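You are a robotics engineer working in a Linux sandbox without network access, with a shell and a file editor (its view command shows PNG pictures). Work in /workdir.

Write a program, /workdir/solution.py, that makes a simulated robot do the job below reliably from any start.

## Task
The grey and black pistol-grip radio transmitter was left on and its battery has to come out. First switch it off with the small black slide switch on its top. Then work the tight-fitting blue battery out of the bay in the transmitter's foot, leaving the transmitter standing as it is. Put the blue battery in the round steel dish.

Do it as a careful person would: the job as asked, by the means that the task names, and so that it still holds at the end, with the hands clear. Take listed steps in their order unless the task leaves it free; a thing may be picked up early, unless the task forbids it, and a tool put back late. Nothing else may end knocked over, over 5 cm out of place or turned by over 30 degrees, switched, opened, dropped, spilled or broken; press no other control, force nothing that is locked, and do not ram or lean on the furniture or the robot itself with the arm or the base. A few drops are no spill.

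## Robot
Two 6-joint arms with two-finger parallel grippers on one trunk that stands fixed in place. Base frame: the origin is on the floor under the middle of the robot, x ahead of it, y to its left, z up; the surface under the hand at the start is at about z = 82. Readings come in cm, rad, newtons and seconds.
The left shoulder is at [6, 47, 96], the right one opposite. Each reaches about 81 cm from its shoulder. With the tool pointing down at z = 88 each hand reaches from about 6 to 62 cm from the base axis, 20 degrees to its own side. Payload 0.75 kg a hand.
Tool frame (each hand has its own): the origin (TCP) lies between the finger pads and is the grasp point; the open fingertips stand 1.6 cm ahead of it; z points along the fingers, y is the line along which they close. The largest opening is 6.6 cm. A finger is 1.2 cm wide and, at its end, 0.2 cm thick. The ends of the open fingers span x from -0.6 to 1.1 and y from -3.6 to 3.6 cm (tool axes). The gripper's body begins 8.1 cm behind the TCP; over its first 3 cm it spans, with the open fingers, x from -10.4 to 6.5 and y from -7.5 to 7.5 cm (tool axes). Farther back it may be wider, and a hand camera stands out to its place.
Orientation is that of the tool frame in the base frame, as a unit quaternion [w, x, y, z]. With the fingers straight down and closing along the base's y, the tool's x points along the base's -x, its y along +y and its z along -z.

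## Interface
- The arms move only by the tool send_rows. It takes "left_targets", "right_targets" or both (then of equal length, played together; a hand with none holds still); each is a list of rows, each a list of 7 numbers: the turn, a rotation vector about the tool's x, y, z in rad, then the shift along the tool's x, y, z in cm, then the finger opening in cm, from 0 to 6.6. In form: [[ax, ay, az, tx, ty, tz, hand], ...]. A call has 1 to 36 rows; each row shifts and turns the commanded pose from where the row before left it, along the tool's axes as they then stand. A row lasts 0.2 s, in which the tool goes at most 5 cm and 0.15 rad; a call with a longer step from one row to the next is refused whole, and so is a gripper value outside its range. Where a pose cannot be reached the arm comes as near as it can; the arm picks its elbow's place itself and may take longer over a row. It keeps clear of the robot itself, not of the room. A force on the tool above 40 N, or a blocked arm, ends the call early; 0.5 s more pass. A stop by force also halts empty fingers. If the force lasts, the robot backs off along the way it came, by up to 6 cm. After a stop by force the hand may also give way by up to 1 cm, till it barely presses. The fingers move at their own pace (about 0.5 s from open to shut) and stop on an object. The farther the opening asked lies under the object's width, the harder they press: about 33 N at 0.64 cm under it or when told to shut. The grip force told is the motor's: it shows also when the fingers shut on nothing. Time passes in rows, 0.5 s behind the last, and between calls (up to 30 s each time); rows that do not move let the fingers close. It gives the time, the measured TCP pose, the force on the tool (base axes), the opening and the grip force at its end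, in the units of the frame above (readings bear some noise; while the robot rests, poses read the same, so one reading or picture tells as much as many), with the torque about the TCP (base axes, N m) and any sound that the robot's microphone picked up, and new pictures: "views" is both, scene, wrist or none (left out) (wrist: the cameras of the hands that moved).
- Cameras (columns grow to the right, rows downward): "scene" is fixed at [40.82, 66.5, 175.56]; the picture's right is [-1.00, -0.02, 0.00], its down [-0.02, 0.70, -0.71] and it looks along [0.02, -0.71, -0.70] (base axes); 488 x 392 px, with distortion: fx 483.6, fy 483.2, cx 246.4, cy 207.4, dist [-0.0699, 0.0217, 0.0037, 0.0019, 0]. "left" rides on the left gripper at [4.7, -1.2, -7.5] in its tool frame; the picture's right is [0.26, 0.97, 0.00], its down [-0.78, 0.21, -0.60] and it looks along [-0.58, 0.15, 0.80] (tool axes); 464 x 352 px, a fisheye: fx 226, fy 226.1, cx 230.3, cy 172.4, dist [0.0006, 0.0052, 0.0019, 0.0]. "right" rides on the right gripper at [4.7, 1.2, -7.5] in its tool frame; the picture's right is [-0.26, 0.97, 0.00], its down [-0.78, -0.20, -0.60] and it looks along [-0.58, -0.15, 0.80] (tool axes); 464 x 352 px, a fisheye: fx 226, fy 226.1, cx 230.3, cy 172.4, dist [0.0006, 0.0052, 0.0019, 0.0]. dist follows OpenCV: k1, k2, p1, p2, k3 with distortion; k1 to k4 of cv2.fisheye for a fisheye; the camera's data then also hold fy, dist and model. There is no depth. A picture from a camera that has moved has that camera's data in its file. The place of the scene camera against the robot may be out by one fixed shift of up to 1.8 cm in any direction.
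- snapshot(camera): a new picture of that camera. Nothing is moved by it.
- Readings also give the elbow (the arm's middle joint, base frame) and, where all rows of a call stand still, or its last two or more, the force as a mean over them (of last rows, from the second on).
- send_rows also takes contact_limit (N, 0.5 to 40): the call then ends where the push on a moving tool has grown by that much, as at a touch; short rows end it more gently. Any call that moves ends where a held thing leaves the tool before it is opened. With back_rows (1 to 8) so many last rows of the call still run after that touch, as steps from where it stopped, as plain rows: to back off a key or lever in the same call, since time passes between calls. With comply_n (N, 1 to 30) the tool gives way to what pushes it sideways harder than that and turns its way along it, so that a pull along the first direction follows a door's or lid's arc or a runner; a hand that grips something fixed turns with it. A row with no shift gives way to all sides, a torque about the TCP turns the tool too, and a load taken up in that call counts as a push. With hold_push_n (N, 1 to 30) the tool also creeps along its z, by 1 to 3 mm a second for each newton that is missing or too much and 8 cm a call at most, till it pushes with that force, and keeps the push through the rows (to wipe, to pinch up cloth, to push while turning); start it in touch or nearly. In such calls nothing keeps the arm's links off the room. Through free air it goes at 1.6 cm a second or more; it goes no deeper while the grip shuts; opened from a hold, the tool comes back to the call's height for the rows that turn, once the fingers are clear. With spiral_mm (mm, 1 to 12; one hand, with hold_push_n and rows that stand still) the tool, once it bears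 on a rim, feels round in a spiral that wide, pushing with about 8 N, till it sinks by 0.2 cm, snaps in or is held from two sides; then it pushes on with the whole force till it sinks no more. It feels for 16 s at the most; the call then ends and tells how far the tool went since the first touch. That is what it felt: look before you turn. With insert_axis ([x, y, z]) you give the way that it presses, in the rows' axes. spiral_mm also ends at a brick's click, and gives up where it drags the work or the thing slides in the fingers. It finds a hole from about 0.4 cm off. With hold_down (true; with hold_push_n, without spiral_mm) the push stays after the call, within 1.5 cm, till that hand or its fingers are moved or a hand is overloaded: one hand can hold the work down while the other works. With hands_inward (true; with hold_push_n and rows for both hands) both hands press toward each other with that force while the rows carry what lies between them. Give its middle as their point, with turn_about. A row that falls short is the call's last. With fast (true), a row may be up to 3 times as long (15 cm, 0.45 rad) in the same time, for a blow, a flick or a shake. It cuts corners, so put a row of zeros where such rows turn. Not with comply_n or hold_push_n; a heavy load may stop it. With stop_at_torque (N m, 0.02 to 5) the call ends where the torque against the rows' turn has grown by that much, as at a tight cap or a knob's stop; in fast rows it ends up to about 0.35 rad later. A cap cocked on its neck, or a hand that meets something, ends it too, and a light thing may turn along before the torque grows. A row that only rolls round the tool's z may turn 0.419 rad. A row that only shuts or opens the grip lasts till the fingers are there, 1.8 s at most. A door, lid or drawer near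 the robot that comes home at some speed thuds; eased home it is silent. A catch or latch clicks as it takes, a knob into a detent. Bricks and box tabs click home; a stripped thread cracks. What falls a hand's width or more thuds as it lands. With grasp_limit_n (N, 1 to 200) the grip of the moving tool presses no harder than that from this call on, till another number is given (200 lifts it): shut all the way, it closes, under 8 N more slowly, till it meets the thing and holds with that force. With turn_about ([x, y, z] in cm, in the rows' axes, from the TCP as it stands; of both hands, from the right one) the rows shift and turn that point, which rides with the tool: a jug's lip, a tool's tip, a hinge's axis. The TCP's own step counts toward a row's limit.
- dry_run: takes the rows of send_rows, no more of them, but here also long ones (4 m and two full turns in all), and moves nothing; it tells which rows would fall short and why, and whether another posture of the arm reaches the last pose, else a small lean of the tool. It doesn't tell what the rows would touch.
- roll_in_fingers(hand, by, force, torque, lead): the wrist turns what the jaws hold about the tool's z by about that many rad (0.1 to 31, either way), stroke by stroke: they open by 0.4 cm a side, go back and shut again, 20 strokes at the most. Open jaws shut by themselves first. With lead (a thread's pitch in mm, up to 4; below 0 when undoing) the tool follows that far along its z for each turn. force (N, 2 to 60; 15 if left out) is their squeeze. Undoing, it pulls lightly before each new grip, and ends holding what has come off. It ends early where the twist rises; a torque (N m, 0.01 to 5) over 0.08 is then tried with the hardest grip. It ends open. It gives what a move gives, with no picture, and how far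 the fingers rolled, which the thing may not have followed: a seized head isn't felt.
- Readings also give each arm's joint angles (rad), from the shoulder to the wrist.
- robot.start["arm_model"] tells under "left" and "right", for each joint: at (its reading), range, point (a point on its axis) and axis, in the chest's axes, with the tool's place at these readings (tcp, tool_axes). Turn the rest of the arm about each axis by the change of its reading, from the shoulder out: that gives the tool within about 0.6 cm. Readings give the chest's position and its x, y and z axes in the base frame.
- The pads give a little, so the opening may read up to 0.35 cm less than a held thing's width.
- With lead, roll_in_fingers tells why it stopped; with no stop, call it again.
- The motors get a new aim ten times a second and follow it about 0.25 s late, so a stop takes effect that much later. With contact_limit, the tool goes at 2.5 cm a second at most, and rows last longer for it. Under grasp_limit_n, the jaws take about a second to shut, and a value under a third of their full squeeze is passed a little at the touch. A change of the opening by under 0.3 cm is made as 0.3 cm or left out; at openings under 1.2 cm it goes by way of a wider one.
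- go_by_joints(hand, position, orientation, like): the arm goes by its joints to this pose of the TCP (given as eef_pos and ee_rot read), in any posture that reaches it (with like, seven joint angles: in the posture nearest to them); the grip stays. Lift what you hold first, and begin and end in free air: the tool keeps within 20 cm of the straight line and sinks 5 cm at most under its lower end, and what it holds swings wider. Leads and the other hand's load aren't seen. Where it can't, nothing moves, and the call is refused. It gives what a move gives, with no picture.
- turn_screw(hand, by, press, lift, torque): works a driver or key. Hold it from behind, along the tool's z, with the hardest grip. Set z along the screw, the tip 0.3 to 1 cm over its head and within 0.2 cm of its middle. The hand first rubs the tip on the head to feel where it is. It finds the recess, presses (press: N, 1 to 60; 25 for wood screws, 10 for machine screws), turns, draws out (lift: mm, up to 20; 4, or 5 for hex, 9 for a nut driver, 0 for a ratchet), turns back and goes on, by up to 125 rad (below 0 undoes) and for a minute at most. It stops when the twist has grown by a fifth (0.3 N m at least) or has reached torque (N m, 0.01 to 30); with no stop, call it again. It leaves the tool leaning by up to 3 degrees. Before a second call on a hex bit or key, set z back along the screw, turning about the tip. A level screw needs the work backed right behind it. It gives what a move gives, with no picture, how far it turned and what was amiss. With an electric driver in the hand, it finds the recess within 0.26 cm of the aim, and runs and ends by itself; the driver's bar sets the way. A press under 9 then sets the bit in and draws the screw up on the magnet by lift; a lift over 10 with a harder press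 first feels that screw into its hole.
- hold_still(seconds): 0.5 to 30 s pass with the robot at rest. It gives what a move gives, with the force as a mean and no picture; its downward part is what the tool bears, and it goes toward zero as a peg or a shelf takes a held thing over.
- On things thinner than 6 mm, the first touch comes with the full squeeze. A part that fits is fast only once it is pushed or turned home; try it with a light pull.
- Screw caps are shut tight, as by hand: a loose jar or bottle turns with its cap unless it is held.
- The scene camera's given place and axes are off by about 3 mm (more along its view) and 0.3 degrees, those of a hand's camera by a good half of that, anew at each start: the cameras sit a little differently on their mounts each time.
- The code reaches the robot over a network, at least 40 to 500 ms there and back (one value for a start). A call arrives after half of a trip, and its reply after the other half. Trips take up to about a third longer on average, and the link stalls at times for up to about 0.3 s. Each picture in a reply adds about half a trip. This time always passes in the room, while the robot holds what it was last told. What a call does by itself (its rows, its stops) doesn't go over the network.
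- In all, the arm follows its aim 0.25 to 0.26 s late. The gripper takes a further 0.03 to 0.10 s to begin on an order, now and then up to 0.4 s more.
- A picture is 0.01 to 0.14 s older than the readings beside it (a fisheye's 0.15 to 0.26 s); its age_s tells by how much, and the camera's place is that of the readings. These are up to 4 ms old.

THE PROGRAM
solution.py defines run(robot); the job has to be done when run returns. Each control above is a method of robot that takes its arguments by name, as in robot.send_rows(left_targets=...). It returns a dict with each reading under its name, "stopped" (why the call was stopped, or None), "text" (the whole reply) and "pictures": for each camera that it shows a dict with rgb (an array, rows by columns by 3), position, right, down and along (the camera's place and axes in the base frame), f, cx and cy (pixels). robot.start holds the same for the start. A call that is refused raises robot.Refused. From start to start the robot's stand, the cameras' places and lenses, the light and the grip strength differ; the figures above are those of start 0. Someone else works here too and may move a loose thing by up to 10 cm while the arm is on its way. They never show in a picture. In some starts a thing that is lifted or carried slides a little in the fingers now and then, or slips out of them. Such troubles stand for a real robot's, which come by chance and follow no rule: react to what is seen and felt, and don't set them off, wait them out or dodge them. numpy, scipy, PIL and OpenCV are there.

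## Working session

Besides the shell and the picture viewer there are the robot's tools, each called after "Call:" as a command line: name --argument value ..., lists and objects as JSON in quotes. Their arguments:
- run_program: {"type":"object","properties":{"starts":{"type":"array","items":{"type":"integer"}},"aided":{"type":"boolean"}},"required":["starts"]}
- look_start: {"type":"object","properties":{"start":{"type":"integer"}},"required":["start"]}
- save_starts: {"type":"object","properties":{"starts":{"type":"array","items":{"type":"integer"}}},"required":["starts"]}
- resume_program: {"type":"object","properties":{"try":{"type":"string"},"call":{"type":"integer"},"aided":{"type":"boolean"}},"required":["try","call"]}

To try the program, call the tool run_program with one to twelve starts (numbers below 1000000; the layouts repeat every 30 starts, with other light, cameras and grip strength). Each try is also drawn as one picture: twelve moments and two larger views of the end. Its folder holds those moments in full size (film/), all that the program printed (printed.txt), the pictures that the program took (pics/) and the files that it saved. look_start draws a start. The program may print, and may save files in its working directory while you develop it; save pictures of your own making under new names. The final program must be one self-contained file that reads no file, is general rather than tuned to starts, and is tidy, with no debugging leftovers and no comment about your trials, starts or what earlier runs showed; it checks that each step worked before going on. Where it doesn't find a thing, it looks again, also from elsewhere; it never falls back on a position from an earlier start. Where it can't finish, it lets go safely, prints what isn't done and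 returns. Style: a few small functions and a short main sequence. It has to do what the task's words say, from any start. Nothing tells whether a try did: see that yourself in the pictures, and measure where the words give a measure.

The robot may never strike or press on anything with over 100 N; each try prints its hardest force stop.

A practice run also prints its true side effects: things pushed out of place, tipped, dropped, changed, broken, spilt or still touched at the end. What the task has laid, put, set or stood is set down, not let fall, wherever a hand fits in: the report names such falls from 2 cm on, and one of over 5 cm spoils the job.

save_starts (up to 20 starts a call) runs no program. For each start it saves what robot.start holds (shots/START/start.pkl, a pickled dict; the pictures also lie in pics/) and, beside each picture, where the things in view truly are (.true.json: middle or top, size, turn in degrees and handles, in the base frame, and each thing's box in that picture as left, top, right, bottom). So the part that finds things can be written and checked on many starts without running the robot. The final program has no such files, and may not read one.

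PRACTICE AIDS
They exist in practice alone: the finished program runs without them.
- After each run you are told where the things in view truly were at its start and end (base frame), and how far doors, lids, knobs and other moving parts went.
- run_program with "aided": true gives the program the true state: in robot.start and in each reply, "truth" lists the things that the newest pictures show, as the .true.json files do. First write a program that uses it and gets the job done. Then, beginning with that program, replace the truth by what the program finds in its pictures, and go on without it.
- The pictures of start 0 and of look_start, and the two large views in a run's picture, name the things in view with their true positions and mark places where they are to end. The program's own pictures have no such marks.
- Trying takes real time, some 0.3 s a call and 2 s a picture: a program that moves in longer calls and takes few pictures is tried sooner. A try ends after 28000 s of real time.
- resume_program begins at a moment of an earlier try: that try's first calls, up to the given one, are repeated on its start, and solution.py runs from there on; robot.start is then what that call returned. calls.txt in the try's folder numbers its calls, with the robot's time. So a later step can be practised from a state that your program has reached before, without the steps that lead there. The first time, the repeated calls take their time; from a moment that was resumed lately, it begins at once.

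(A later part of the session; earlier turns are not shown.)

View /workdir/dev/c.png

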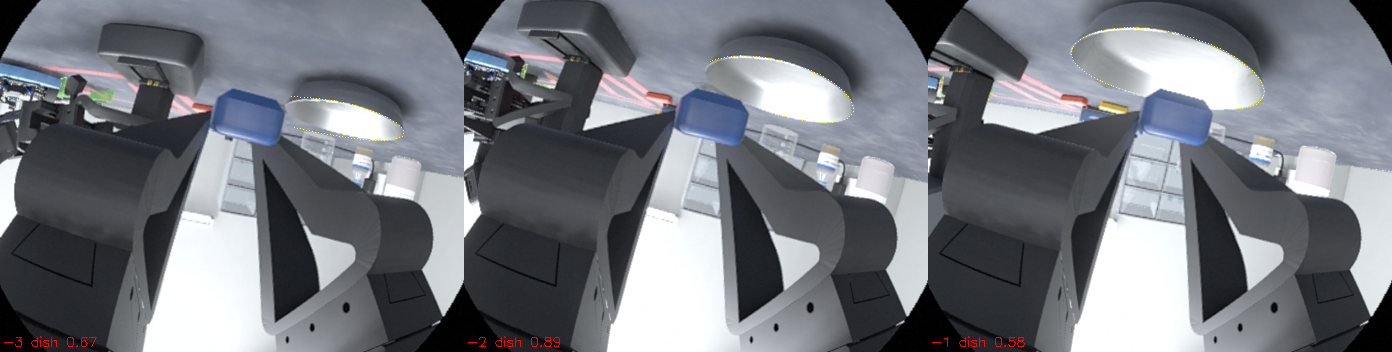

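```bash
cd /workdir && ls && ls dev runs && cat dev/mk.sh && wc dev/p_*.py dev/debug.py && cat dev/p_geo.py
```

```text
dev
pics
runs
shots
solution.py
start0
dev:
base.py
c.png
calls.py
coll.py
crop.py
debug.py
e1.py
e2.py
e3.py
e4.py
e5.py
harness.py
lst.py
m0.png
m1.png
m2.png
m3.png
mk.sh
mont.py
ortho.py
p_arm.py
p_find.py
p_geo.py
p_steps.py
pick.py
poses.pkl
shape.pkl
t1.py
t10.py
t11.py
t12.py
t13.py
t14.py
t15.py
t16.py
t2.py
t3.py
t4.py
t5.py
t6.py
t7.py
t8.py
t9.py
tour2.py
vis.py

runs:
002_start1
004_start1
005_start1
006_start0
006_start10
006_start11
006_start12
006_start2
006_start3
006_start4
006_start5
006_start6
006_start7
006_start8
006_start9
007_start0
007_start9
008_start1
009_start0
009_start9
010_start0
010_start2
010_start3
010_start4
010_start5
010_start6
cd /workdir; cat dev/p_geo.py dev/p_arm.py dev/p_find.py dev/p_steps.py dev/debug.py > solution.py; python3 -c "exec(open('solution.py').read())"
  116   735  6587 dev/p_arm.py
   67   449  3718 dev/p_find.py
  240  1655 11719 dev/p_geo.py
  200  1074  8222 dev/p_steps.py
   56   360  2805 dev/debug.py
  679  4273 33051 total
"""Switch the radio transmitter off, take its battery out and lay it in the steel dish.

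Lengths are in cm and poses are 4 x 4 matrices. Things are found by fitting the outline
of a simple model to the edges in a picture. Each hand is steered by its own camera,
because the arms' readings are centimetres and degrees off.
"""
import cv2
import numpy as np
from numpy.linalg import inv, norm
from scipy.spatial import ConvexHull
from scipy.spatial.transform import Rotation

TABLE_Z = 82.0


class Failed(Exception):
    """A step could not be done."""


# ---------------------------------------------------------------- geometry

def unit(v):
    return v / norm(v, axis=-1, keepdims=True)


def frame(position=(0, 0, 0), turn=(0, 0, 0)):
    """The pose with this position and rotation vector."""
    pose = np.eye(4)
    pose[:3, :3], pose[:3, 3] = Rotation.from_rotvec(turn).as_matrix(), position
    return pose


def turn_of(pose):
    return Rotation.from_matrix(pose[:3, :3]).as_rotvec()


def apply(pose, points):
    return np.asarray(points) @ pose[:3, :3].T + pose[:3, 3]


def tool(position, heading, dip, roll=0):
    """A tool pose from degrees: compass heading, dip below level, roll (0: camera underneath)."""
    return frame(position, Rotation.from_euler("ZYZ", [heading, 90 + dip, roll], degrees=True).as_rotvec())


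def project(picture, points):
    """Pixels of points that are given in the camera's own axes."""
    x, y, z = np.moveaxis(points, -1, 0)
    k = picture["dist"]
    if picture["model"] == "fisheye":
        side = np.hypot(x, y) + 1e-9
        angle = np.arctan2(side, z)
        scale = angle * np.polyval([*k[::-1], 1], angle ** 2) / side
        u, v = x * scale, y * scale
    else:
        x, y = x / z, y / z
        r2 = x * x + y * y
        scale = np.polyval([k[4], k[1], k[0], 1], r2)
        u = x * scale + 2 * k[2] * x * y + k[3] * (r2 + 2 * x * x)
        v = y * scale + 2 * k[3] * x * y + k[2] * (r2 + 2 * y * y)
    return np.stack([picture["f"] * u + picture["cx"], picture["fy"] * v + picture["cy"]], -1)


def sight(picture, pixel):
    """The direction, in the base frame, in which a pixel looks."""
    direction = np.array([0.0, 0.0, 1.0])
    for _ in range(30):
        miss = (pixel - project(picture, direction)) / picture["f"]
        direction = unit(direction + 0.7 * np.append(miss, 0))
    return picture["pose"][:3, :3] @ direction


def camera_pose(picture):
    pose = frame(picture["position"])
    axes = np.c_[picture["right"], picture["down"], picture["along"]]
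    pose[:3, :3] = Rotation.from_matrix(axes).as_matrix()
    return pose


# ---------------------------------------------------------------- models, as convex parts

def slab(x0, x1, y, z, corner=0.01):
    """A level rectangle with round corners, symmetric in y."""
    arc = np.linspace(0, np.pi / 2, 4 if corner < 3 else 10)
    return [(x + sx * corner * (np.cos(a) - 1), sy * (y + corner * (np.sin(a) - 1)), z)
            for x, sx in ((x0, -1), (x1, 1)) for sy in (-1, 1) for a in arc]


def prism(profile, y0, y1):
    return [(x, y, z) for x, z in profile for y in (y0, y1)]


def circle(a, b, radius, count=20):
    return [(a + radius * np.cos(t), b + radius * np.sin(t)) for t in np.arange(count) * 2 * np.pi / count]


def knob(x):
    return {"knob": slab(x - .55, x + .55, .69, 19.18) + slab(x - .55, x + .55, .69, 20.24)}


def fingers(gap, sections):
    """The two fingers from cross-sections (x, thickness, z) in the tool frame."""
    return {f"finger{side}": [(x, side * (gap / 2 + y), z) for x, thick, z in sections for y in (0, thick)]
            for side in (1, -1)}


FINGER_ENDS = [(-.07, .11, 1.6), (.91, .11, 1.6), (-.75, 2.0, -2), (1.7, 1.43, -2)]
FINGER_BULK = [(-.3, .4, 1.8), (1.1, .4, 1.8), (-1.2, 3.2, -3), (2.1, 3.2, -3), (-1.8, 4.2, -6.5), (2.8, 4.2, -6.5)]
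HELD_BULK = [(x, y, z) for x in (-.5, 3) for y in (-1.1, 1.1) for z in (-2, 3.5)]

# The transmitter's frame: on the table under the battery's middle, x toward the grip, z up.
BODY = {
    "foot": slab(-3.22, 9.09, 4.18, 0, 1) + slab(-2.92, 8.79, 3.88, 2.15, 1) + slab(-2.59, 8.46, 3.55, 2.6, .67),
    "bay": slab(-3, 3, 1.45, 2.6) + slab(-3, 3, 1.45, 2.9),
    "grip": [(x, side * y, z) for x0, x1, z in ((3.09, 7.26, 2.6), (1.95, 5.86, 12.68)) for side in (1, -1)
             for x, y in ((x0, 1.07), (x0 + .74, 1.59), (x1 - .74, 1.59), (x1, 1.07))],
    "head": prism([(-3.53, 13.57), (-2.15, 12.68), (7.83, 12.68), (9.3, 14.02), (8.95, 18.88), (8.65, 19.18),
                   (-2.55, 19.18), (-2.85, 18.88)], -2.17, 2.17)
    + prism([(-3.26, 13.68), (-2.04, 12.95), (7.72, 12.95), (9.03, 14.13), (8.68, 18.91), (-2.58, 18.91)], -2.44, 2.44),
    "wheel": prism(circle(5.88, 16.02, 2.45), -5.15, -3.45),
    "aerial": [(x, y, z) for z, r in ((19.18, .43), (26.2, .31)) for x, y in circle(7.33, .81, r, 10)],
    "plate": slab(-1.46, 1.51, .77, 19.18) + slab(-1.46, 1.51, .77, 19.24),
    "display": prism([(x, z) for x in (-2.48, 2.23) for z in (15.67, 18.04)], -2.49, -2.44),
    "trigger": prism([(-.82, 12.68), (-.26, 12.68), (-.82, 10.69), (-.26, 10.69)], -.64, .64),
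    "trigger end": prism([(-1.3, 9.08), (-.74, 9.08), (-.82, 10.69), (-.26, 10.69)], -.64, .64),
}
BATTERY = {"battery": slab(-2.6, 2.6, 1.05, 2.9, .37) + slab(-2.6, 2.6, 1.05, 3.63, .37)
           + slab(-2.49, 2.49, .94, 3.89, .26) + slab(-2.23, 2.23, .68, 4.0)}
BATTERY_MIDDLE = np.array([0, 0, 3.4])
KNOB_ON, KNOB_OFF = 0.6, -0.6
DISH = {"rim": [(x, y, z) for z in (2.45, 2.5) for x, y in circle(0, 0, 5.78, 40)]}


# ---------------------------------------------------------------- fitting a model to a picture

def is_hidden(solid, points):
    """Which points a convex solid hides from a camera at the origin."""
    faces = ConvexHull(solid).equations
    closing = points @ faces[:, :3].T
    with np.errstate(all="ignore"):
        cut = -faces[:, 3] / closing
    enter, leave = np.where(closing < 0, cut, 0).max(1), np.where(closing > 0, cut, 9).min(1)
    return (enter < leave) & (enter < 1 - 0.15 / norm(points, axis=1))


def in_view(picture, points):
    """Which points (camera axes) lie within the picture and not behind the robot's own fingers."""
    pixels = project(picture, points)
    seen = ((pixels > 4) & (pixels < np.array(picture["rgb"].shape[1::-1]) - 5)).all(1) & (points[:, 2] > 0)
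    if picture["model"] == "fisheye":
        seen &= norm(pixels - [picture["cx"], picture["cy"]], axis=1) < 235
    for solid in picture["covers"]:
        seen &= ~is_hidden(solid, points)
    return seen


def outline(picture, model, pose):
    """Visible points of the parts' outlines, 3 pixels apart, with outward normals and part names (camera axes)."""
    solids = {name: apply(inv(picture["pose"]) @ pose, part) for name, part in model.items()}
    points, normals, names = [], [], []
    for name, solid in solids.items():
        ahead = unit(solid.mean(0))
        across = unit(np.cross(ahead, [.8, .5, .1]))
        flat = solid @ np.c_[across, np.cross(ahead, across)] / np.maximum(solid @ ahead, .01)[:, None]
        first = solid[ConvexHull(flat).vertices]
        second = np.roll(first, -1, 0)
        lengths = norm(unit(second) - unit(first), axis=1) * picture["f"]
        at = np.interp(np.arange(1.5, lengths.sum(), 3), np.r_[0, lengths.cumsum()], np.arange(len(first) + 1))
        edge, share = at.astype(int), (at % 1)[:, None]
        points += list(first[edge] * (1 - share) + second[edge] * share)
        normals += list(unit(np.cross(second[edge], first[edge])))
        names += [name] * len(at)
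    points, normals, names = np.reshape(points, (-1, 3)), np.reshape(normals, (-1, 3)), np.array(names)
    seen = in_view(picture, points)
    for name, solid in solids.items():
        seen &= (names == name) | ~is_hidden(solid, points)
    return points[seen], normals[seen], names[seen]


def edges(picture, model, pose, pivot, reach):
    """Edge strength across the outline, in half-pixel steps, and how a small move shifts the outline."""
    points, normals, names = outline(picture, model, pose)
    if len(points) < 10:
        return np.zeros((2, 4 * reach + 1)), np.zeros((2, 6)), np.array(["", ""])
    pixels = project(picture, points)
    along = unit(project(picture, points + .01 * np.cross(normals, unit(points))) - pixels)
    across = along[:, ::-1] * [1, -1]
    gain = ((project(picture, points + .01 * normals) - pixels) * across).sum(1, keepdims=True) / .01
    line = pixels[:, None] + np.arange(-reach - 1, reach + 1.1, .5)[:, None] * across[:, None]
    image = cv2.GaussianBlur(picture["rgb"].astype(np.float32), (0, 0), .6)
    colour = sum(cv2.remap(image, (line + step * along[:, None]).astype(np.float32), None, cv2.INTER_LINEAR,
                           borderMode=cv2.BORDER_REPLICATE) for step in (-2, 0, 2))
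    level = cv2.GaussianBlur(colour, (0, 1), 10, borderType=cv2.BORDER_REPLICATE)[:, 2:-2].mean(2, keepdims=True)
    change = (colour[:, 4:] - colour[:, :-4]) / (level + 60)
    blue_ends = .7 * np.maximum((change[..., 0] - change[..., 2]) * np.sign(gain), 0)
    strength = np.where((names == "battery")[:, None], blue_ends, norm(change, axis=2)) ** 2
    points, normals = apply(picture["pose"], points), normals @ picture["pose"][:3, :3].T
    return strength / (strength + .15 ** 2), np.c_[np.cross(points - pivot, normals), normals] * gain, names


def nearest_edges(strength, width):
    """For each outline point, the offset (pixels) and the weight of the best edge near it."""
    offsets = (np.arange(strength.shape[1]) - strength.shape[1] // 2)[1:-1] / 2
    before, here, after = strength[:, :-2], strength[:, 1:-1], strength[:, 2:]
    weight = ((here >= before) & (here > after)) * here * np.exp(-.5 * (offsets / width) ** 2)
    exact = offsets + np.clip(.25 * (before - after) / np.minimum(before - 2 * here + after, -1e-6), -.5, .5)
    best = np.arange(len(weight)), weight.argmax(1)
    return exact[best], weight[best]


def fit(picture, model, guess, spread, pivot=None):
    """Move a model from its guessed pose on to the picture's edges; gives the match (0 to 1) and the pose.

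    spread is how far off the guess may be: three turns about the pivot and three shifts.
    """
    pivot = guess[:3, 3] if pivot is None else pivot
    spread, change, random = np.array(spread), np.zeros(6), np.random.default_rng(0)

    def pose():
        return frame(pivot + change[3:], change[:3]) @ frame(-pivot) @ guess

    for reach, share, blurs in ((40, 1, (5, 4, 3, 2.5, 2, 1.5, 1)), (20, .2, (3, 2, 1.5, 1))):
        strength, slope, names = edges(picture, model, pose(), pivot + change[3:], reach)
        weight = np.where(names == "battery", 3, 1)
        mean, scatter = np.zeros(6), np.diag(spread ** 2) * share
        for blur in blurs:
            soft = cv2.GaussianBlur(cv2.dilate(strength, np.ones((1, int(4 * blur) - 1))), (0, 1), blur)
            soft[:, [0, -1]] = soft.mean(1, keepdims=True)
            tries = random.multivariate_normal(mean, scatter, 2000)
            column = np.clip((tries @ slope.T + reach) * 2 + .5, 0, 4 * reach).astype(int)
            score = soft[np.arange(len(soft)), column] @ weight / weight.sum()
            best = tries[np.argsort(.002 * (((tries + change) / spread) ** 2).sum(1) - score)[:60]]
            mean, scatter = best.mean(0), np.cov(best.T) * 1.5
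        change += mean
    for width in (3, 2, 1.5, 1.2, 1.2):
        strength, slope, _ = edges(picture, model, pose(), pivot + change[3:], 6)
        offset, weight = nearest_edges(strength, width)
        pull = slope.T * weight / 4
        change += np.linalg.solve(pull @ slope + np.diag(spread ** -2), pull @ offset - change / spread ** 2)
    return weight.mean(), pose()
```

```bash
cd /workdir && cat dev/p_arm.py dev/p_find.py
```

```text
# ---------------------------------------------------------------- an arm with its camera

class Arm:
    """One arm. It is steered in joint space, so that the joints' dry friction can be allowed for."""

    JOINTS = [0, 1, 3, 4, 5, 6]
    DEAD_BAND = np.radians([.2, 1.8, .5, .55, .35, .4])
    WRIST = np.array([1, 0, 0, 1, 1, 1])

    def __init__(self, robot, hand):
        self.robot, self.hand, self.opening = robot, hand, 6.6
        start, model = robot.start, robot.start["arm_model"][hand]
        self.zero, self.limits, points, axes = (np.array(model[key])[self.JOINTS]
                                                for key in ("at", "range", "point", "axis"))
        self.points, self.axes = points + start["chest position"], unit(axes)
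        self.tool = frame(np.add(model["tcp"], start["chest position"]),
                          Rotation.from_matrix(np.transpose(model["tool_axes"])).as_rotvec())
        self.note(start)
        self.aim, self.side, self.home = self.joints, np.zeros(6), self.pose
        self.mount = self.measure_mount(start)

    def measure_mount(self, start):
        """The camera's pose on the tool, corrected by where it sees the fingertips."""
        picture = start["pictures"][self.hand]
        turn = Rotation.from_quat(np.roll(start[self.hand + "_ee_rot"], -1)).as_rotvec()
        mount = inv(frame(start[self.hand + "_eef_pos"], turn)) @ camera_pose(picture)
        stumps = fingers(6.2, [(x, 4, z) for x in (-1.5, 2.5) for z in (-1.7, -2.5)])
        picture = dict(picture, pose=mount, covers=[apply(inv(mount), part) for part in stumps.values()])
        match, found = fit(picture, fingers(6.6, FINGER_ENDS), frame(), [1e-4] * 3 + [.25] * 3)
        return inv(found) @ mount if match > .45 else mount

    def note(self, reply):
        self.joints = np.array(reply[self.hand + "_joint angles"])[self.JOINTS]
        self.pose, self.gap = self.forward(self.joints)[0], reply[self.hand + "_finger_gap"]
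        self.reply = reply

    def forward(self, joints):
        """The tool's pose at these joint angles, and how it shifts and turns with each of them."""
        links = [np.eye(4)]
        for point, axis, angle in zip(self.points, self.axes, joints - self.zero):
            links.append(links[-1] @ frame(point, axis * angle) @ frame(-point))
        pose = links[-1] @ self.tool
        axes = np.array([link[:3, :3] @ axis for link, axis in zip(links, self.axes)])
        points = np.array([apply(link, point) for link, point in zip(links, self.points)])
        return pose, np.c_[np.cross(axes, pose[:3, 3] - points), axes].T

    def solve(self, goal, joints, free=1, turn_weight=20):
        """The joint angles for a pose, sought from the given ones, and by how much they miss it."""
        weight = np.repeat([1, turn_weight], 3)
        for _ in range(60):
            pose, slope = self.forward(joints)
            miss = np.r_[goal[:3, 3] - pose[:3, 3], turn_of(goal @ inv(pose))] * weight
            slope = slope * weight[:, None] * free
            step = np.linalg.solve(slope.T @ slope + .4 * np.eye(6), slope.T @ miss)
            if abs(step).max() < 1e-5:
                break
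            joints = np.clip(joints + step * min(1, .3 / abs(step).max()), *self.limits.T)
        return joints, norm(miss)

    def travel(self, goal):
        """A long move through free air."""
        seeds = [np.r_[self.zero[:3], forearm, 1, roll] for forearm in (0, 1.5, -1.5) for roll in (0, 2, -2)]
        found = [self.solve(goal, seed) for seed in [self.joints] + seeds]
        joints = min(found, key=lambda f: 10 * f[1] + 10 * (f[0][4] < 0) + abs(f[0] - self.joints).sum())[0]
        pose = self.forward(joints)[0]
        turn = np.roll(Rotation.from_matrix(pose[:3, :3]).as_quat(), 1)
        self.side = np.where(abs(joints - self.aim) > self.DEAD_BAND, np.sign(joints - self.aim), self.side)
        self.note(self.robot.go_by_joints(hand=self.hand, position=pose[:3, 3].tolist(), orientation=turn.tolist(),
                                          like=np.insert(joints, 2, 0).tolist()))
        self.aim = self.joints if self.reply["stopped"] else joints

    def send(self, aims, **options):
        poses = [self.forward(aim)[0] for aim in [self.aim, *aims]]
        steps = [inv(before) @ after for before, after in zip(poses, poses[1:])]
        rows = [np.r_[turn_of(step), step[:3, 3], self.opening].tolist() for step in steps]
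        self.note(self.robot.send_rows(**{self.hand + "_targets": rows}, **options))
        self.aim = self.joints if self.reply["stopped"] else aims[-1]

    def move(self, goal, pace=1.0, free=1, turn_weight=20, **options):
        """A straight move, pace cm a row. A joint that turns back is first taken across its dead band."""
        way = inv(self.pose) @ goal
        count = min(int(max(norm(way[:3, 3]) / pace, norm(turn_of(way)) / .06)) + 1, 36)
        joints, aims = self.joints, [self.aim]
        for share in np.arange(1, count + 1) / count:
            after = self.solve(self.pose @ frame(way[:3, 3] * share, turn_of(way) * share), joints, free, turn_weight)[0]
            side = np.where(abs(after - joints) > .002 / count, np.sign(after - joints), self.side)
            aims.append(aims[-1] + after - joints + self.DEAD_BAND * (side - self.side) / 2)
            joints, self.side = after, side
        self.send(aims[1:], **options)

    def reach(self, goal, within=.15, **options):
        """Move, then trim what is left with the joints that stick least."""
        self.move(goal, **options)
        for _ in range(5):
            miss = norm(goal[:3, 3] - self.pose[:3, 3])
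            if miss < within:
                break
            self.move(goal) if miss > .7 else self.move(goal, free=self.WRIST, turn_weight=4)

    def grip(self, opening, force=200):
        self.opening = opening
        self.send([self.aim] * 3, grasp_limit_n=force)
        return self.gap

    def is_holding(self):
        """Whether the fingers are shut on something of the battery's width."""
        return self.opening == 0 and 1 < self.gap < 2.45

    def look(self):
        """A picture by the hand's camera, with the camera's pose and the fingers that cover part of it."""
        self.note(self.robot.hold_still(seconds=.5))
        picture = self.robot.snapshot(camera=self.hand)["pictures"][self.hand]
        covers = [*fingers(self.gap - .2, FINGER_BULK).values()] + ([HELD_BULK] if self.is_holding() else [])
        return dict(picture, pose=self.pose @ self.mount, covers=[apply(inv(self.mount), part) for part in covers])


# ---------------------------------------------------------------- finding things

def scene_picture(robot):
    picture = robot.snapshot(camera="scene")["pictures"]["scene"]
    return dict(picture, pose=camera_pose(picture), covers=[])


def blue_spots(picture):
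    """Direction and solid angle of each patch with the battery's colour."""
    colour = cv2.GaussianBlur(picture["rgb"].astype(np.float32), (0, 0), .8) + 8
    tint = np.median(np.log(colour / colour[..., 1:2]).reshape(-1, 3), axis=0)
    red, green, blue = np.moveaxis(np.log(colour) - tint, 2, 0)
    mask = (blue - red > .35) & (blue - green > .17) & (colour[..., 2] > 45)
    mask = cv2.morphologyEx(mask.astype(np.uint8), cv2.MORPH_CLOSE, np.ones((3, 3)))
    _, _, stats, middles = cv2.connectedComponentsWithStats(mask)
    return [(sight(picture, middle), area / picture["f"] ** 2)
            for middle, area in zip(middles[1:], stats[1:, cv2.CC_STAT_AREA]) if area >= 6]


def battery_places(picture, height):
    """Where blue patches of the battery's size lie, if they are at this height and within reach."""
    eye, places = picture["pose"][:3, 3], []
    for direction, angle in blue_spots(picture):
        distance = (height - eye[2]) / min(direction[2], -1e-3)
        place = eye + distance * direction
        if .5 < angle * distance ** 2 < 22 and 15 < place[0] < 75 and abs(place[1]) < 45:
            places.append(place)
    return places


def search_transmitter(picture):
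    """The best match and pose among all places and headings that the blue patches allow."""
    found = [(0, None)]
    for place in battery_places(picture, TABLE_Z + BATTERY_MIDDLE[2]):
        for heading in (-.6, -.3, 0, .3, .6):
            guess = frame(place - BATTERY_MIDDLE, (0, 0, heading))
            found.append(fit(picture, BODY | BATTERY, guess, [.01, .01, .12, .6, .6, .3]))
    return max(found, key=lambda item: item[0])


def dish_contrast(picture, table, middles):
    """How much brighter than its surroundings the inside of a dish is, for each middle in the table frame."""
    grey = np.log(cv2.GaussianBlur(picture["rgb"].min(2).astype(np.float32), (0, 0), 1) + 20)
    spots = [(x, y, 2.5) for x, y in circle(0, 0, 2, 8) + circle(0, 0, 4, 12) + circle(0, 0, 7.2, 20)]
    points = apply(inv(picture["pose"]) @ table, middles[:, None] + spots)
    values = cv2.remap(grey, project(picture, points).astype(np.float32), None, cv2.INTER_LINEAR)
    seen = in_view(picture, points.reshape(-1, 3)).reshape(values.shape)
    enough = (seen[:, :20].sum(1) >= 5) & (seen[:, 20:].sum(1) >= 7)
    values = np.where(enough[:, None], np.where(seen, values, np.nan), 0)
    return np.nanmedian(values[:, :20], axis=1) - np.nanpercentile(values[:, 20:], 70, axis=1)


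def search_dish(picture, table, extent):
    """The best match and pose of the dish, a bright disc with a rim, within extent of the table frame's origin."""
    steps, found = np.arange(-extent, extent + .1), [(0, None)]
    tilt, heights = (.03, (0, -1.2, 1.2)) if picture["covers"] else (.003, (0,))
    for height in heights:
        middles = np.array([(x, y, height) for x in steps for y in steps])
        contrast = dish_contrast(picture, table, middles).reshape(len(steps), -1)
        peaks = np.flatnonzero((contrast == cv2.dilate(contrast, np.ones((3, 3)))) & (contrast > .1))
        for peak in peaks[np.argsort(-contrast.flat[peaks])[:4]]:
            match, pose = fit(picture, DISH, table @ frame(middles[peak]), [tilt] * 3 + [.9, .9, .5],
                              picture["pose"][:3, 3])
            found.append((match * np.clip(dish_contrast(picture, pose, np.zeros((1, 3)))[0] / .4, 0, 1), pose))
    return max(found, key=lambda item: item[0])
```

```bash
cd /workdir && cat dev/p_steps.py dev/debug.py dev/pick.py dev/calls.py
```

```text
def upright(pose):
    """The pose with its tilt taken out."""
    return frame(pose[:3, 3], (0, 0, np.arctan2(pose[1, 0], pose[0, 0])))


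def find(robot, arm, search, name):
    """Search the scene camera's picture, and then pictures from several lookouts above the table."""
    side = 1 if arm.hand == "left" else -1
    for lookout in (None, (25, 30, 118, -15), (28, 15, 118, -25), (30, 35, 115, 15)):
        pictures = []
        if lookout:
            x, y, z, heading = lookout
            arm.travel(tool((x, side * y, z), side * heading, 80))
            pictures = [arm.look()]
        for picture in [scene_picture(robot)] + pictures:
            match, pose = search(picture)
            note("find " + name, picture, None, pose, match)
            if match > .6:
                return upright(pose)
    raise Failed(f"the {name} is not to be seen")


def locate(arm, model, guess, rough=False):
    """Where the hand's camera sees a model that is expected near guess."""
    picture = arm.look()
    spread = [.07] * 3 + [1.2] * 3 if rough else [.025] * 3 + [.4] * 3
    found = [fit(picture, model, guess, spread, arm.pose[:3, 3])]
    eye = picture["pose"][:3, 3]
    expected = unit(apply(guess, BATTERY_MIDDLE) - eye)
    for direction, _ in sorted(blue_spots(picture), key=lambda spot: -spot[0] @ expected)[:3]:
        for roll in (0, -.1, .1):
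            if (rough or found[0][0] < .5) and direction @ expected > .95:
                aimed = frame(eye, np.cross(expected, direction) + roll * direction) @ frame(-eye) @ guess
                found.append(fit(picture, model, aimed, [.06] * 3 + [.8] * 3, apply(aimed, BATTERY_MIDDLE)))
    match, pose = max(found, key=lambda item: item[0])
    note("rough" if rough else "fine", picture, model, pose, match, arm, guess)
    if match < (.55 if rough else .45):
        raise Failed("the hand's camera does not see it where it should be")
    return pose, picture


def close_in(arm, model, seen, goal, offsets):
    """Bring the tool to a goal in the model's frame by way of the offsets, looking after every move."""
    for offset in offsets:
        target, allowed = frame(offset) @ goal, max(.35, .2 * norm(offset))
        for _ in range(4):
            arm.reach(seen @ target, within=allowed / 2.5)
            seen, _ = locate(arm, model, seen)
            miss = norm(((inv(seen) @ arm.pose)[:3, 3] - target[:3, 3]) * [1, 1, 2])
            if miss < allowed:
                break
        say("  at", rel(arm, seen, target))
        if miss > 2.5 * allowed:
            raise Failed("the hand does not get there")
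    return seen


def back_off(arm, distance=9):
    arm.grip(6.6)
    arm.move(arm.pose @ frame((0, 0, -distance)), pace=1.5)


def retry(step, *arguments):
    """Do a step; if it goes wrong, draw the hand back and begin it anew."""
    for last in (False, False, False, True):
        try:
            return step(*arguments)
        except Failed as trouble:
            if last:
                raise
            print(f"{step.__name__}: {trouble}; trying again")
            back_off(arguments[0])


# ---------------------------------------------------------------- the steps

# Tool poses in the transmitter's frame.
HOLD = tool((4.5, -.3, 8), 90, 10, -7)
PINCH = tool((-1.05, 1.19, 19.66), -90, 25, 202)
TAKE = tool((-.27, 0, 4.65), 0, 25)
RIGHT_CLEAR = tool((-4, -24, 20), 75, 25)
LEFT_CLEAR = tool((-6, 22, 24), -65, 25)


def hold_transmitter(arm):
    """Take the transmitter by its grip, below the trigger and the wheel; gives its pose."""
    place = find(arm.robot, arm, search_transmitter, "transmitter")
    arm.travel(place @ RIGHT_CLEAR)
    arm.travel(place @ tool((3, -13, 13), 90, 20))
    seen, _ = locate(arm, BODY | BATTERY, place, rough=True)
    close_in(arm, BODY | BATTERY, seen, HOLD, [(0, -7, 2), (0, -4, .5), (0, 0, 0)])
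    if not 3.4 < arm.grip(0, force=25) < 4.7:
        raise Failed("the grip is not between the fingers")
    return place


def knob_position(picture, seen):
    def match(x):
        strength, _, names = edges(picture, BODY | knob(x), seen, seen[:3, 3], 3)
        return nearest_edges(strength, 1)[1][names == "knob"].sum()

    say("  knob", np.array([match(x) for x in np.linspace(KNOB_OFF, KNOB_ON, 7)]).round())
    return max(np.linspace(KNOB_OFF, KNOB_ON, 13), key=match)


def switch_off(arm, place):
    """Pinch the knob toward the head's front face, which puts no net force on the transmitter."""
    arm.travel(place @ tool((-2, 12, 26), -85, 25, 195))
    seen, _ = locate(arm, BODY | BATTERY, place, rough=True)
    seen = close_in(arm, BODY | BATTERY, seen, PINCH, [(0, 5, 4), (0, 1, 2.2), (0, 0, .8), (0, 0, 0)])
    arm.grip(0, force=12)
    say("  pinch gap", arm.gap, "click" in arm.reply["text"])
    arm.grip(6.6)
    arm.reach(seen @ frame((0, 1, 2.5)) @ PINCH, within=.5)
    seen, picture = locate(arm, BODY | BATTERY, seen)
    if knob_position(picture, seen) > KNOB_OFF + .25:
        raise Failed("the switch is not off")
    arm.move(seen @ frame((0, 8, 6)) @ PINCH, pace=2)


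def pull_battery(arm, place):
    """Grip the battery above the bay's walls, ease it up and draw it out under the trigger."""
    arm.travel(place @ tool((-12, 0, 11), 0, 28))
    seen, _ = locate(arm, BODY | BATTERY, place, rough=True)
    seen = close_in(arm, BODY | BATTERY, seen, TAKE, [(-7, 0, 3), (-3, 0, 1.5), (0, 0, .6), (0, 0, 0)])
    arm.grip(0)
    say("  take gap", arm.gap)
    for _ in range(8):
        if not arm.is_holding():
            raise Failed("the battery is not between the fingers")
        arm.move(frame(seen[:3, 2] * .6) @ arm.pose, pace=.3)
        seen, _ = locate(arm, BODY, seen)
        say("  lift", rel(arm, seen, TAKE), arm.gap)
        if (inv(seen) @ arm.pose)[2, 3] > TAKE[2, 3] + .9:
            arm.reach(seen @ frame((-4, 0, 1.6)) @ TAKE, within=.5)
            seen, _ = locate(arm, BODY, seen)
            arm.reach(seen @ tool((-9, 0, CARRY_HEIGHT), 0, 30), within=.5)
            return locate(arm, BODY, seen)[0]
    raise Failed("the battery does not come out")


CARRY_HEIGHT = 6.8


def over_dish(dish, back, height, dip):
    """A tool pose short of the dish's middle, headed so that the wrist stays bent."""
    x, y, _ = dish[:3, 3]
    heading = np.arctan2(y - 47, x - 6) + np.radians(33) - np.arctan2(dish[1, 0], dish[0, 0])
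    return dish @ frame(turn=(0, 0, heading)) @ tool((-back, 0, height), 0, dip)


def see_dish(arm, dish):
    picture = arm.look()
    if not arm.is_holding():
        raise Failed("the battery has slipped out")
    match, pose = search_dish(picture, dish, 15)
    note("dish", picture, DISH, pose, match, arm, dish)
    if match < .6:
        raise Failed("the dish is not to be seen")
    return pose


def put_in_dish(arm, seen, dish):
    arm.reach(seen @ tool((-10, 7, CARRY_HEIGHT), 0, 30), within=.6)
    dish = see_dish(arm, seen @ dish)
    for back, dip in ((4.5, 30), (1.5, 39)):
        for _ in range(8):
            goal = over_dish(dish, back, CARRY_HEIGHT, dip)
            way = (goal - arm.pose)[:3, 3]
            arm.reach(frame(-way * max(0, 1 - 6 / norm(way))) @ goal, within=.4)
            dish = see_dish(arm, dish)
            if norm((over_dish(dish, back, CARRY_HEIGHT, dip) - arm.pose)[:3, 3]) < 1:
                break
    arm.reach(over_dish(dish, .3, 4.6, 39), within=.3)
    truth(arm.robot, "above")
    arm.move(over_dish(dish, .3, 2.8, 39), pace=.4)
    truth(arm.robot, "down")
    say("  gap", arm.gap)
    arm.grip(3.8)
    arm.move(over_dish(dish, 2, 7, 39))
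    back_off(arm, 5)
    note("end", arm.look(), None, None, 0)


def run(robot):
    left, right = Arm(robot, "left"), Arm(robot, "right")
    place = retry(hold_transmitter, right)
    dish = find(robot, left, lambda picture: search_dish(picture, place @ frame((0, 18, 0)), 22), "dish")
    left.travel(place @ LEFT_CLEAR)
    retry(switch_off, left, place)
    left.travel(place @ tool((-6, 16, 26), -70, 25, 180))
    left.travel(place @ tool((-16, 14, 22), 0, 30))
    seen = retry(pull_battery, left, place)
    put_in_dish(left, seen, inv(place) @ dish)
    back_off(right)
    right.travel(place @ RIGHT_CLEAR)
    for arm in (left, right):
        arm.travel(arm.home)


# ================= debugging layer (development only)
import pickle as _pk, os as _os
np.set_printoptions(precision=2, suppress=True, linewidth=200)
_LOG, _IMS, _CALLS = [], [], []
def _draw(picture, model, pose, text):
    im = (255 * (picture["rgb"][:352, :464, ::-1] / 255.) ** .75).astype(np.uint8).copy()
    if model is not None:
        try:
            for u in project(picture, outline(picture, model, pose)[0]).round().astype(int):
                if u[1] < 352 and u[0] < 464: im[u[1], u[0]] = (0, 255, 255)
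        except Failed: pass
    cv2.putText(im, text, (2, 346), 0, .45, (0, 0, 255), 1)
    return im
def show(tag, picture, model=None, pose=None, match=0):
    _LOG.append((tag, picture, model, pose, match))
    _IMS.append(_draw(picture, model, pose, "%d %s %.2f" % (len(_IMS), tag, match)))
def rel(arm, seen, goal):
    e = inv(seen) @ arm.pose
    return "%s %s" % (e[:3, 3] - goal[:3, 3], np.degrees(turn_of(inv(goal) @ e)).round(0))
def truth(robot, tag):
    r = robot.snapshot(camera="scene"); c = r["pictures"]["scene"]
    show(tag, dict(c, pose=camera_pose(c), covers=[]))
    T = {t["name"]: t for t in r.get("truth", [])}
    out = ""
    for k, keys in (("transmitter switch", ("now",)), ("radio transmitter", ("centre", "yaw", "tilt")), ("transmitter battery", ("centre", "yaw", "tilt"))):
        if k in T: out += " " + k[-6:] + str([T[k].get(x) for x in keys])
    say("  T", tag, out)
class _Spy:
    def __init__(s, robot): s.r = robot; s.start = robot.start; s.Refused = robot.Refused
    def __getattr__(s, name):
        def call(**kw):
            r = getattr(s.r, name)(**kw)
            _CALLS.append((name, kw, {k: v for k, v in r.items() if k != "pictures"}, len(_IMS)))
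            if r.get("stopped"): print("  STOP", len(_CALLS), name, r["stopped"])
            return r
        return call
_run = run
def run(robot):
    try: _run(_Spy(robot))
    finally:
        say(); open("detail.txt", "w").write("\n".join(_TXT) + "\n")
        _pk.dump((_LOG, _CALLS), open("log.pkl", "wb"))
        print("calls", len(_CALLS), "time", [c[2]["time_s"] for c in _CALLS if "time_s" in c[2]][-1:])
        for k in range(0, len(_IMS), 12):
            ims = _IMS[k:k + 12]; ims += [ims[0] * 0] * (-len(ims) % 4)
            cv2.imwrite("m%d.png" % (k // 12), np.vstack([np.hstack(ims[i:i + 4]) for i in range(0, len(ims), 4)]))
_LINE = []
_TXT = []
def say(*a):
    _TXT.append(" ".join(map(str, (*_LINE, *a)))); _LINE.clear()
def note(tag, picture, model, pose, match, arm=None, guess=None):
    show(tag, picture, model if pose is not None else None, pose, match)
    j = "" if guess is None or pose is None else "/%.1f" % norm((inv(pose) @ arm.pose)[:3, 3] - (inv(guess) @ arm.pose)[:3, 3])
    _LINE.append("%d:%s%.2f%s" % (len(_IMS) - 1, tag[0], match, j))
import sys,pickle,cv2,numpy as np
# usage: pick.py run cols scale idx...
d='/workdir/runs/'+sys.argv[1]; src=open(d+'/solution.py').read(); cols=int(sys.argv[2]); sc=float(sys.argv[3]); idx=[int(x) for x in sys.argv[4:]]
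exec(src); LOG,C=pickle.load(open(d+'/log.pkl','rb'))
if not idx: print([(i,l[0],round(l[4],2)) for i,l in enumerate(LOG)]); sys.exit()
ims=[cv2.resize(_draw(LOG[i][1],LOG[i][2],LOG[i][3],'%d %s %.2f'%(i,LOG[i][0],LOG[i][4])),None,fx=sc,fy=sc,interpolation=cv2.INTER_CUBIC) for i in idx]
ims+=[ims[0]*0]*(-len(ims)%cols)
cv2.imwrite('/workdir/dev/c.png',np.vstack([np.hstack(ims[i:i+cols]) for i in range(0,len(ims),cols)]))
import sys,pickle
d='/workdir/runs/'+sys.argv[1]; a,b=int(sys.argv[2]),int(sys.argv[3]); h=sys.argv[4] if len(sys.argv)>4 else 'left'
exec(open(d+'/solution.py').read()); LOG,C=pickle.load(open(d+'/log.pkl','rb'))
np.set_printoptions(precision=1)
for i,(n,kw,rp,k) in enumerate(C):
    if a<=i+1<=b and n in('send_rows','go_by_joints'):
        rows=np.array(kw.get(h+'_targets',[[0]*7]))
        print(i+1,'im',k,n[:4],len(rows),rows[:,3:6].sum(0),'q',np.degrees(np.delete(rp[h+'_joint angles'],2)),np.array(rp[h+'_eef_pos']),'F',np.array(rp[h+'_ft_force']),rp[h+'_finger_gap'],'STOP' if rp['stopped'] else '', 'SHORT' if 'short' in rp['text'] else '')
```

```bash
cd /workdir && cat runs/010_start0/detail.txt && echo ---- && cat runs/010_start4/detail.txt && echo ---- && cat runs/010_start3/detail.txt && ls runs/010_start0 && cat dev/t14.py dev/t16.py
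```

```text
0:f0.67 1:r0.79/1.4 2:f0.73/0.3   at [ 0.26 -0.12 -0.13] [ 0. -0. -0.]
3:f0.68/0.2   at [ 0.07  0.09 -0.13] [-0. -0.  0.]
4:f0.59/0.2 5:f0.60/0.1   at [ 0.03  0.04 -0.01] [ 0. -1. -0.]
6:f0.71 7:r0.72/1.9 8:f0.68/0.1   at [-0.22 -0.09  0.2 ] [-0.  0. -0.]
9:f0.66/0.2   at [-0.03 -0.29  0.19] [0. 0. 0.]
10:f0.62/0.1   at [-0.09 -0.    0.09] [-1.  0. -0.]
11:f0.67/0.1   at [-0.03  0.13  0.12] [ 0.  2. -0.]
  pinch gap 3.44 True
12:f0.67/0.3   knob [16.  7.  6.  6.  8.  6. 12.]
13:r0.74/2.4 14:f0.73/0.4   at [-0.3   0.04 -0.34] [-0. -1.  0.]
15:f0.66/0.2 16:f0.67/0.1   at [ 0.02 -0.1   0.02] [-0.  0. -0.]
17:f0.63/0.2 18:f0.61/0.1   at [ 0.1   0.1  -0.03] [-0. -0.  0.]
19:f0.58/0.4 20:f0.56/0.1   at [-0.04  0.03 -0.03] [-1. -1. -0.]
  take gap 1.96
21:f0.61/0.3   lift [ 0.08 -0.12  0.09] [ 0.  1. -0.] 1.96
22:f0.59/0.0   lift [ 0.13 -0.12  0.53] [ 0.  0. -0.] 1.96
23:f0.62/0.3   lift [0.39 0.02 1.25] [-0. -0.  0.] 1.96
24:f0.75/0.6 25:f0.77/0.2 26:d0.88/1.3 27:d0.94/1.0 28:d0.85/0.5 29:d0.74/0.1 30:d0.84/0.3   T above  switch[-0.0] mitter[[54.8, -5.3, 95.2], 1.0, 1] attery[[51.2, 13.2, 85.0], -4.0, 13]
  T down  switch[0.0] mitter[[54.8, -5.3, 95.2], 1.0, 1] attery[[51.4, 13.0, 83.7], -4.0, 13]
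  gap 1.96
33:e0.00
----
0:f0.83 1:r0.74/1.5 2:f0.67/0.3   at [-0.12  0.05 -0.22] [1. 0. 0.]
3:f0.64/0.1   at [-0.01  0.   -0.21] [ 0. -0.  0.]
4:f0.57/0.2   at [-0.09  0.02 -0.11] [-0.  0. -0.]
5:f0.53 6:f0.57 7:f0.61 8:r0.73/1.4 9:f0.69/0.3   at [ 0.21  0.03 -0.14] [ 1. -0. -0.]
10:f0.70/0.2   at [ 0.18  0.08 -0.14] [-0.  0. -0.]
11:f0.67/0.2   at [ 0.03 -0.1  -0.05] [-0.  0. -0.]
12:f0.68/0.1   at [ 0.02 -0.05 -0.09] [ 0.  0. -0.]
  pinch gap 3.63 True
13:f0.66/0.3   knob [17.  9.  6.  6.  8.  9. 10.]
14:r0.76/1.4 15:f0.75/0.3   at [ 0.03 -0.29 -0.05] [ 0. -0.  0.]
16:f0.66/0.3   at [ 0.18 -0.28  0.03] [ 0. -1.  0.]
17:f0.62/0.2   at [ 0.2  -0.25  0.03] [ 1. -0.  0.]
18:f0.62/0.0   at [ 0.1  -0.02  0.04] [ 0. -1. -0.]
  take gap 1.98
19:f0.69/0.1   lift [ 0.11 -0.03  0.  ] [ 0. -0. -0.] 1.98
20:f0.68/0.1   lift [0.14 0.02 0.32] [-1.  1.  0.] 1.98
21:f0.69/0.1   lift [0.11 0.06 0.87] [-0.  0.  0.] 1.98
22:f0.68/0.1   lift [0.09 0.09 1.2 ] [-1.  0.  1.] 1.98
23:f0.74/0.3 24:f0.82/0.3 25:d0.67/3.9 26:d0.89/4.2 27:d0.58/0.4
----
0:f0.78 1:r0.82/2.5 2:f0.75/0.5   at [-0.16 -0.28 -0.67] [ 1. -0.  1.]
3:f0.70/0.2   at [-0.1   0.08 -0.14] [0. 0. 0.]
4:f0.63/0.2 5:f0.61/0.1   at [0.01 0.12 0.1 ] [-0. -0. -0.]
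6:f0.51 7:f0.50 8:f0.62 9:r0.65/1.2 10:f0.61/0.5   at [-0.44 -0.09 -0.3 ] [ 0.  0. -0.]
11:f0.63/0.3 12:f0.63/0.1   at [0.05 0.07 0.05] [-0.  0.  0.]
13:f0.60/0.2   at [ 0.08  0.07 -0.15] [-0. -0. -0.]
14:f0.60/0.1 15:f0.61/0.1   at [ 0.01  0.11 -0.  ] [-0.  0. -0.]
  pinch gap 3.61 True
16:f0.59/0.3   knob [10.  7.  5.  5.  3.  4.  5.]
17:r0.74/2.2 18:f0.68/0.6   at [0.29 0.13 0.29] [ 0. -0. -0.]
19:f0.61/0.1   at [ 0.06  0.06 -0.05] [ 0. -1. -0.]
20:f0.55/0.4 21:f0.57/0.4 22:f0.60/0.4
calls.txt
detail.txt
film
film.png
log.pkl
m0.png
m1.png
m2.png
pics
printed.txt
solution.py
import pickle,time,json,sys
exec(open('dev/p_geo.py').read()+open('dev/p_arm.py').read()+open('dev/p_find.py').read()+"\ndef run(r):pass\n"+open('dev/debug.py').read())
sys.path.insert(0,'dev'); from mont import mont
out=[]
for s in range(40):
    st=pickle.load(open(f'shots/{s}/start.pkl','rb')); c=st['pictures']['scene']; c=dict(c,pose=camera_pose(c),covers={})
    T={x['name']:x for x in json.load(open(f'shots/{s}/pics/000_scene.true.json'))['things']}
    b=np.array(T['transmitter battery']['centre']); b[2]=82; t=time.time()
    m,D=search_dish(c,frame(b),35)
    out.append("%d m%.2f c%.2f %s"%(s,m,dish_contrast(c,D,np.zeros((1,3)))[0],(D[:2,3]-b[:2]).round().astype(int)))
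for i in range(0,40,5): print(' | '.join(out[i:i+5]))
print(time.time()-t)
class Rb: pass
for s in (0,2,3,4,5,6,7,8,9,10,11,12):
    L=pickle.load(open(f'runs/006_start{s}/log.pkl','rb')); r=Rb(); r.start=pickle.load(open(f'shots/{s}/start.pkl','rb')); arm=Arm(r,'left')
    b=np.array([x for x in json.load(open(f'shots/{s}/pics/000_scene.true.json'))['things'] if x['name']=='transmitter battery'][0]['centre']); b[2]=82
    line=''
    for tag,h,rep,p,R in L:
        if h!='left': continue
        if p is not None: arm.note(rep); continue
        c=dict(rep['pictures'][h],pose=arm.pose@arm.mount,covers={n:apply(inv(arm.mount),v) for n,v in fingers(6.4,FINGER_BULK).items()})
        if tag=='bat_near': m,tab=fit(c,BODY|BATTERY,frame(b),[.07]*3+[1.2]*3,arm.pose[:3,3]); T0=tab; line+='%.2f'%m; tab=tab@frame((0,18,0))
        if 'dish' in tag:
            m,tab=search_dish(c,tab,16); line+=' | %.2f %s %s'%(m,apply(inv(T0),tab[:3,3]),np.degrees(turn_of(inv(T0)@tab)).round(0)); show('%d'%s,c,DISH,tab,m)
    print(s,line)
mont([cv2.resize(i,None,fx=.66,fy=.66,interpolation=cv2.INTER_AREA) for i in _IMS],'dev/c.png',6,1)
import pickle,sys
exec(open('solution.py').read())
from scipy.spatial import cKDTree
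for run_ in ('009_start9','010_start0','010_start6','010_start2','010_start4'):
    LOG,C=pickle.load(open(f'runs/{run_}/log.pkl','rb'))
    q=np.array([[np.degrees(c[2][h+'_joint angles']) for h in ('left','right')] for c in C if 'left_joint angles' in c[2]])
    print(run_,'max shoulder',q[:,:,1].max(0),'min elbow',q[:,:,3].min(0))
class Rb: pass
r=Rb(); r.start=pickle.load(open('shots/3/start.pkl','rb')); L=Arm(r,'left')
for x in (-.27,-.8):
  print(x,[(sk,np.degrees(L.solve(frame((52.1,-5,82))@tool((x,0,4.65),sk,25),np.radians([61,60,40,-70,60,90]))[0][1:3]).round().tolist()) for sk in (0,-3,-5,-7,-9)])
rng=np.random.default_rng(0)
def cloud(V,n=6000):
    V=np.array(V); S=V[ConvexHull(V).simplices]; a=norm(np.cross(S[:,1]-S[:,0],S[:,2]-S[:,0]),axis=1)
    return (S[rng.choice(len(S),n,p=a/a.sum())]*rng.dirichlet([1,1,1],n)[...,None]).sum(1)
F=[(-.07,.15,1.6),(.91,.15,1.6),(-.75,2.0,-2),(1.7,1.5,-2),(-1.3,3.3,-4.4),(2.15,3.3,-4.4),(-1.5,3.5,-8),(3,3.5,-5.5),(2,3.5,-8)]
def hand(T,gap): return np.vstack([apply(T,cloud(v)) for v in fingers(gap,F).values()]+[apply(T,cloud([(x,y,z) for x in (-2,3) for y in (-7.5,7.5) for z in (-8.1,-12)])),apply(T,cloud([(x,y,z) for x in (-10.4,-6) for y in (-2.2,2.2) for z in (-9.6,-13)]))])
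def d(A,B): return round(cKDTree(A).query(B)[0].min(),2)
trig=np.vstack([cloud(BODY[k]) for k in('trigger','trigger end')]); wheel=cloud(BODY['wheel']); head=cloud(BODY['head'],20000)
for H in (tool((4.5,-.3,8),90,10,-7),tool((4.45,-.7,8.5),90,13,-7),tool((4.4,-.7,8.8),90,15,-7)):
  print('hold: trigger',d(hand(H,6.6),trig),d(hand(H,6.2),trig),'wheel',d(hand(H,6.6),wheel),'head',d(hand(H,6.6),head))
  for x,gap in ((-.27,6.6),(-.7,4.0)):
    T=tool((x,0,4.65),0,25); Rr=hand(H,4.05)
    print('  ',x,gap,[d(Rr,hand(frame(o)@T,gap)) for o in ((-1.5,0,1.05),(0,0,.6),(0,0,0))],'lifted',d(Rr,hand(frame((0,0,1.5))@T,2)),'batt',d(Rr,cloud(BATTERY['battery'])+[0,0,1.5]),'trig',d(trig,hand(frame((0,0,1.5))@T,2)),'head',d(head,hand(T,2)))
```

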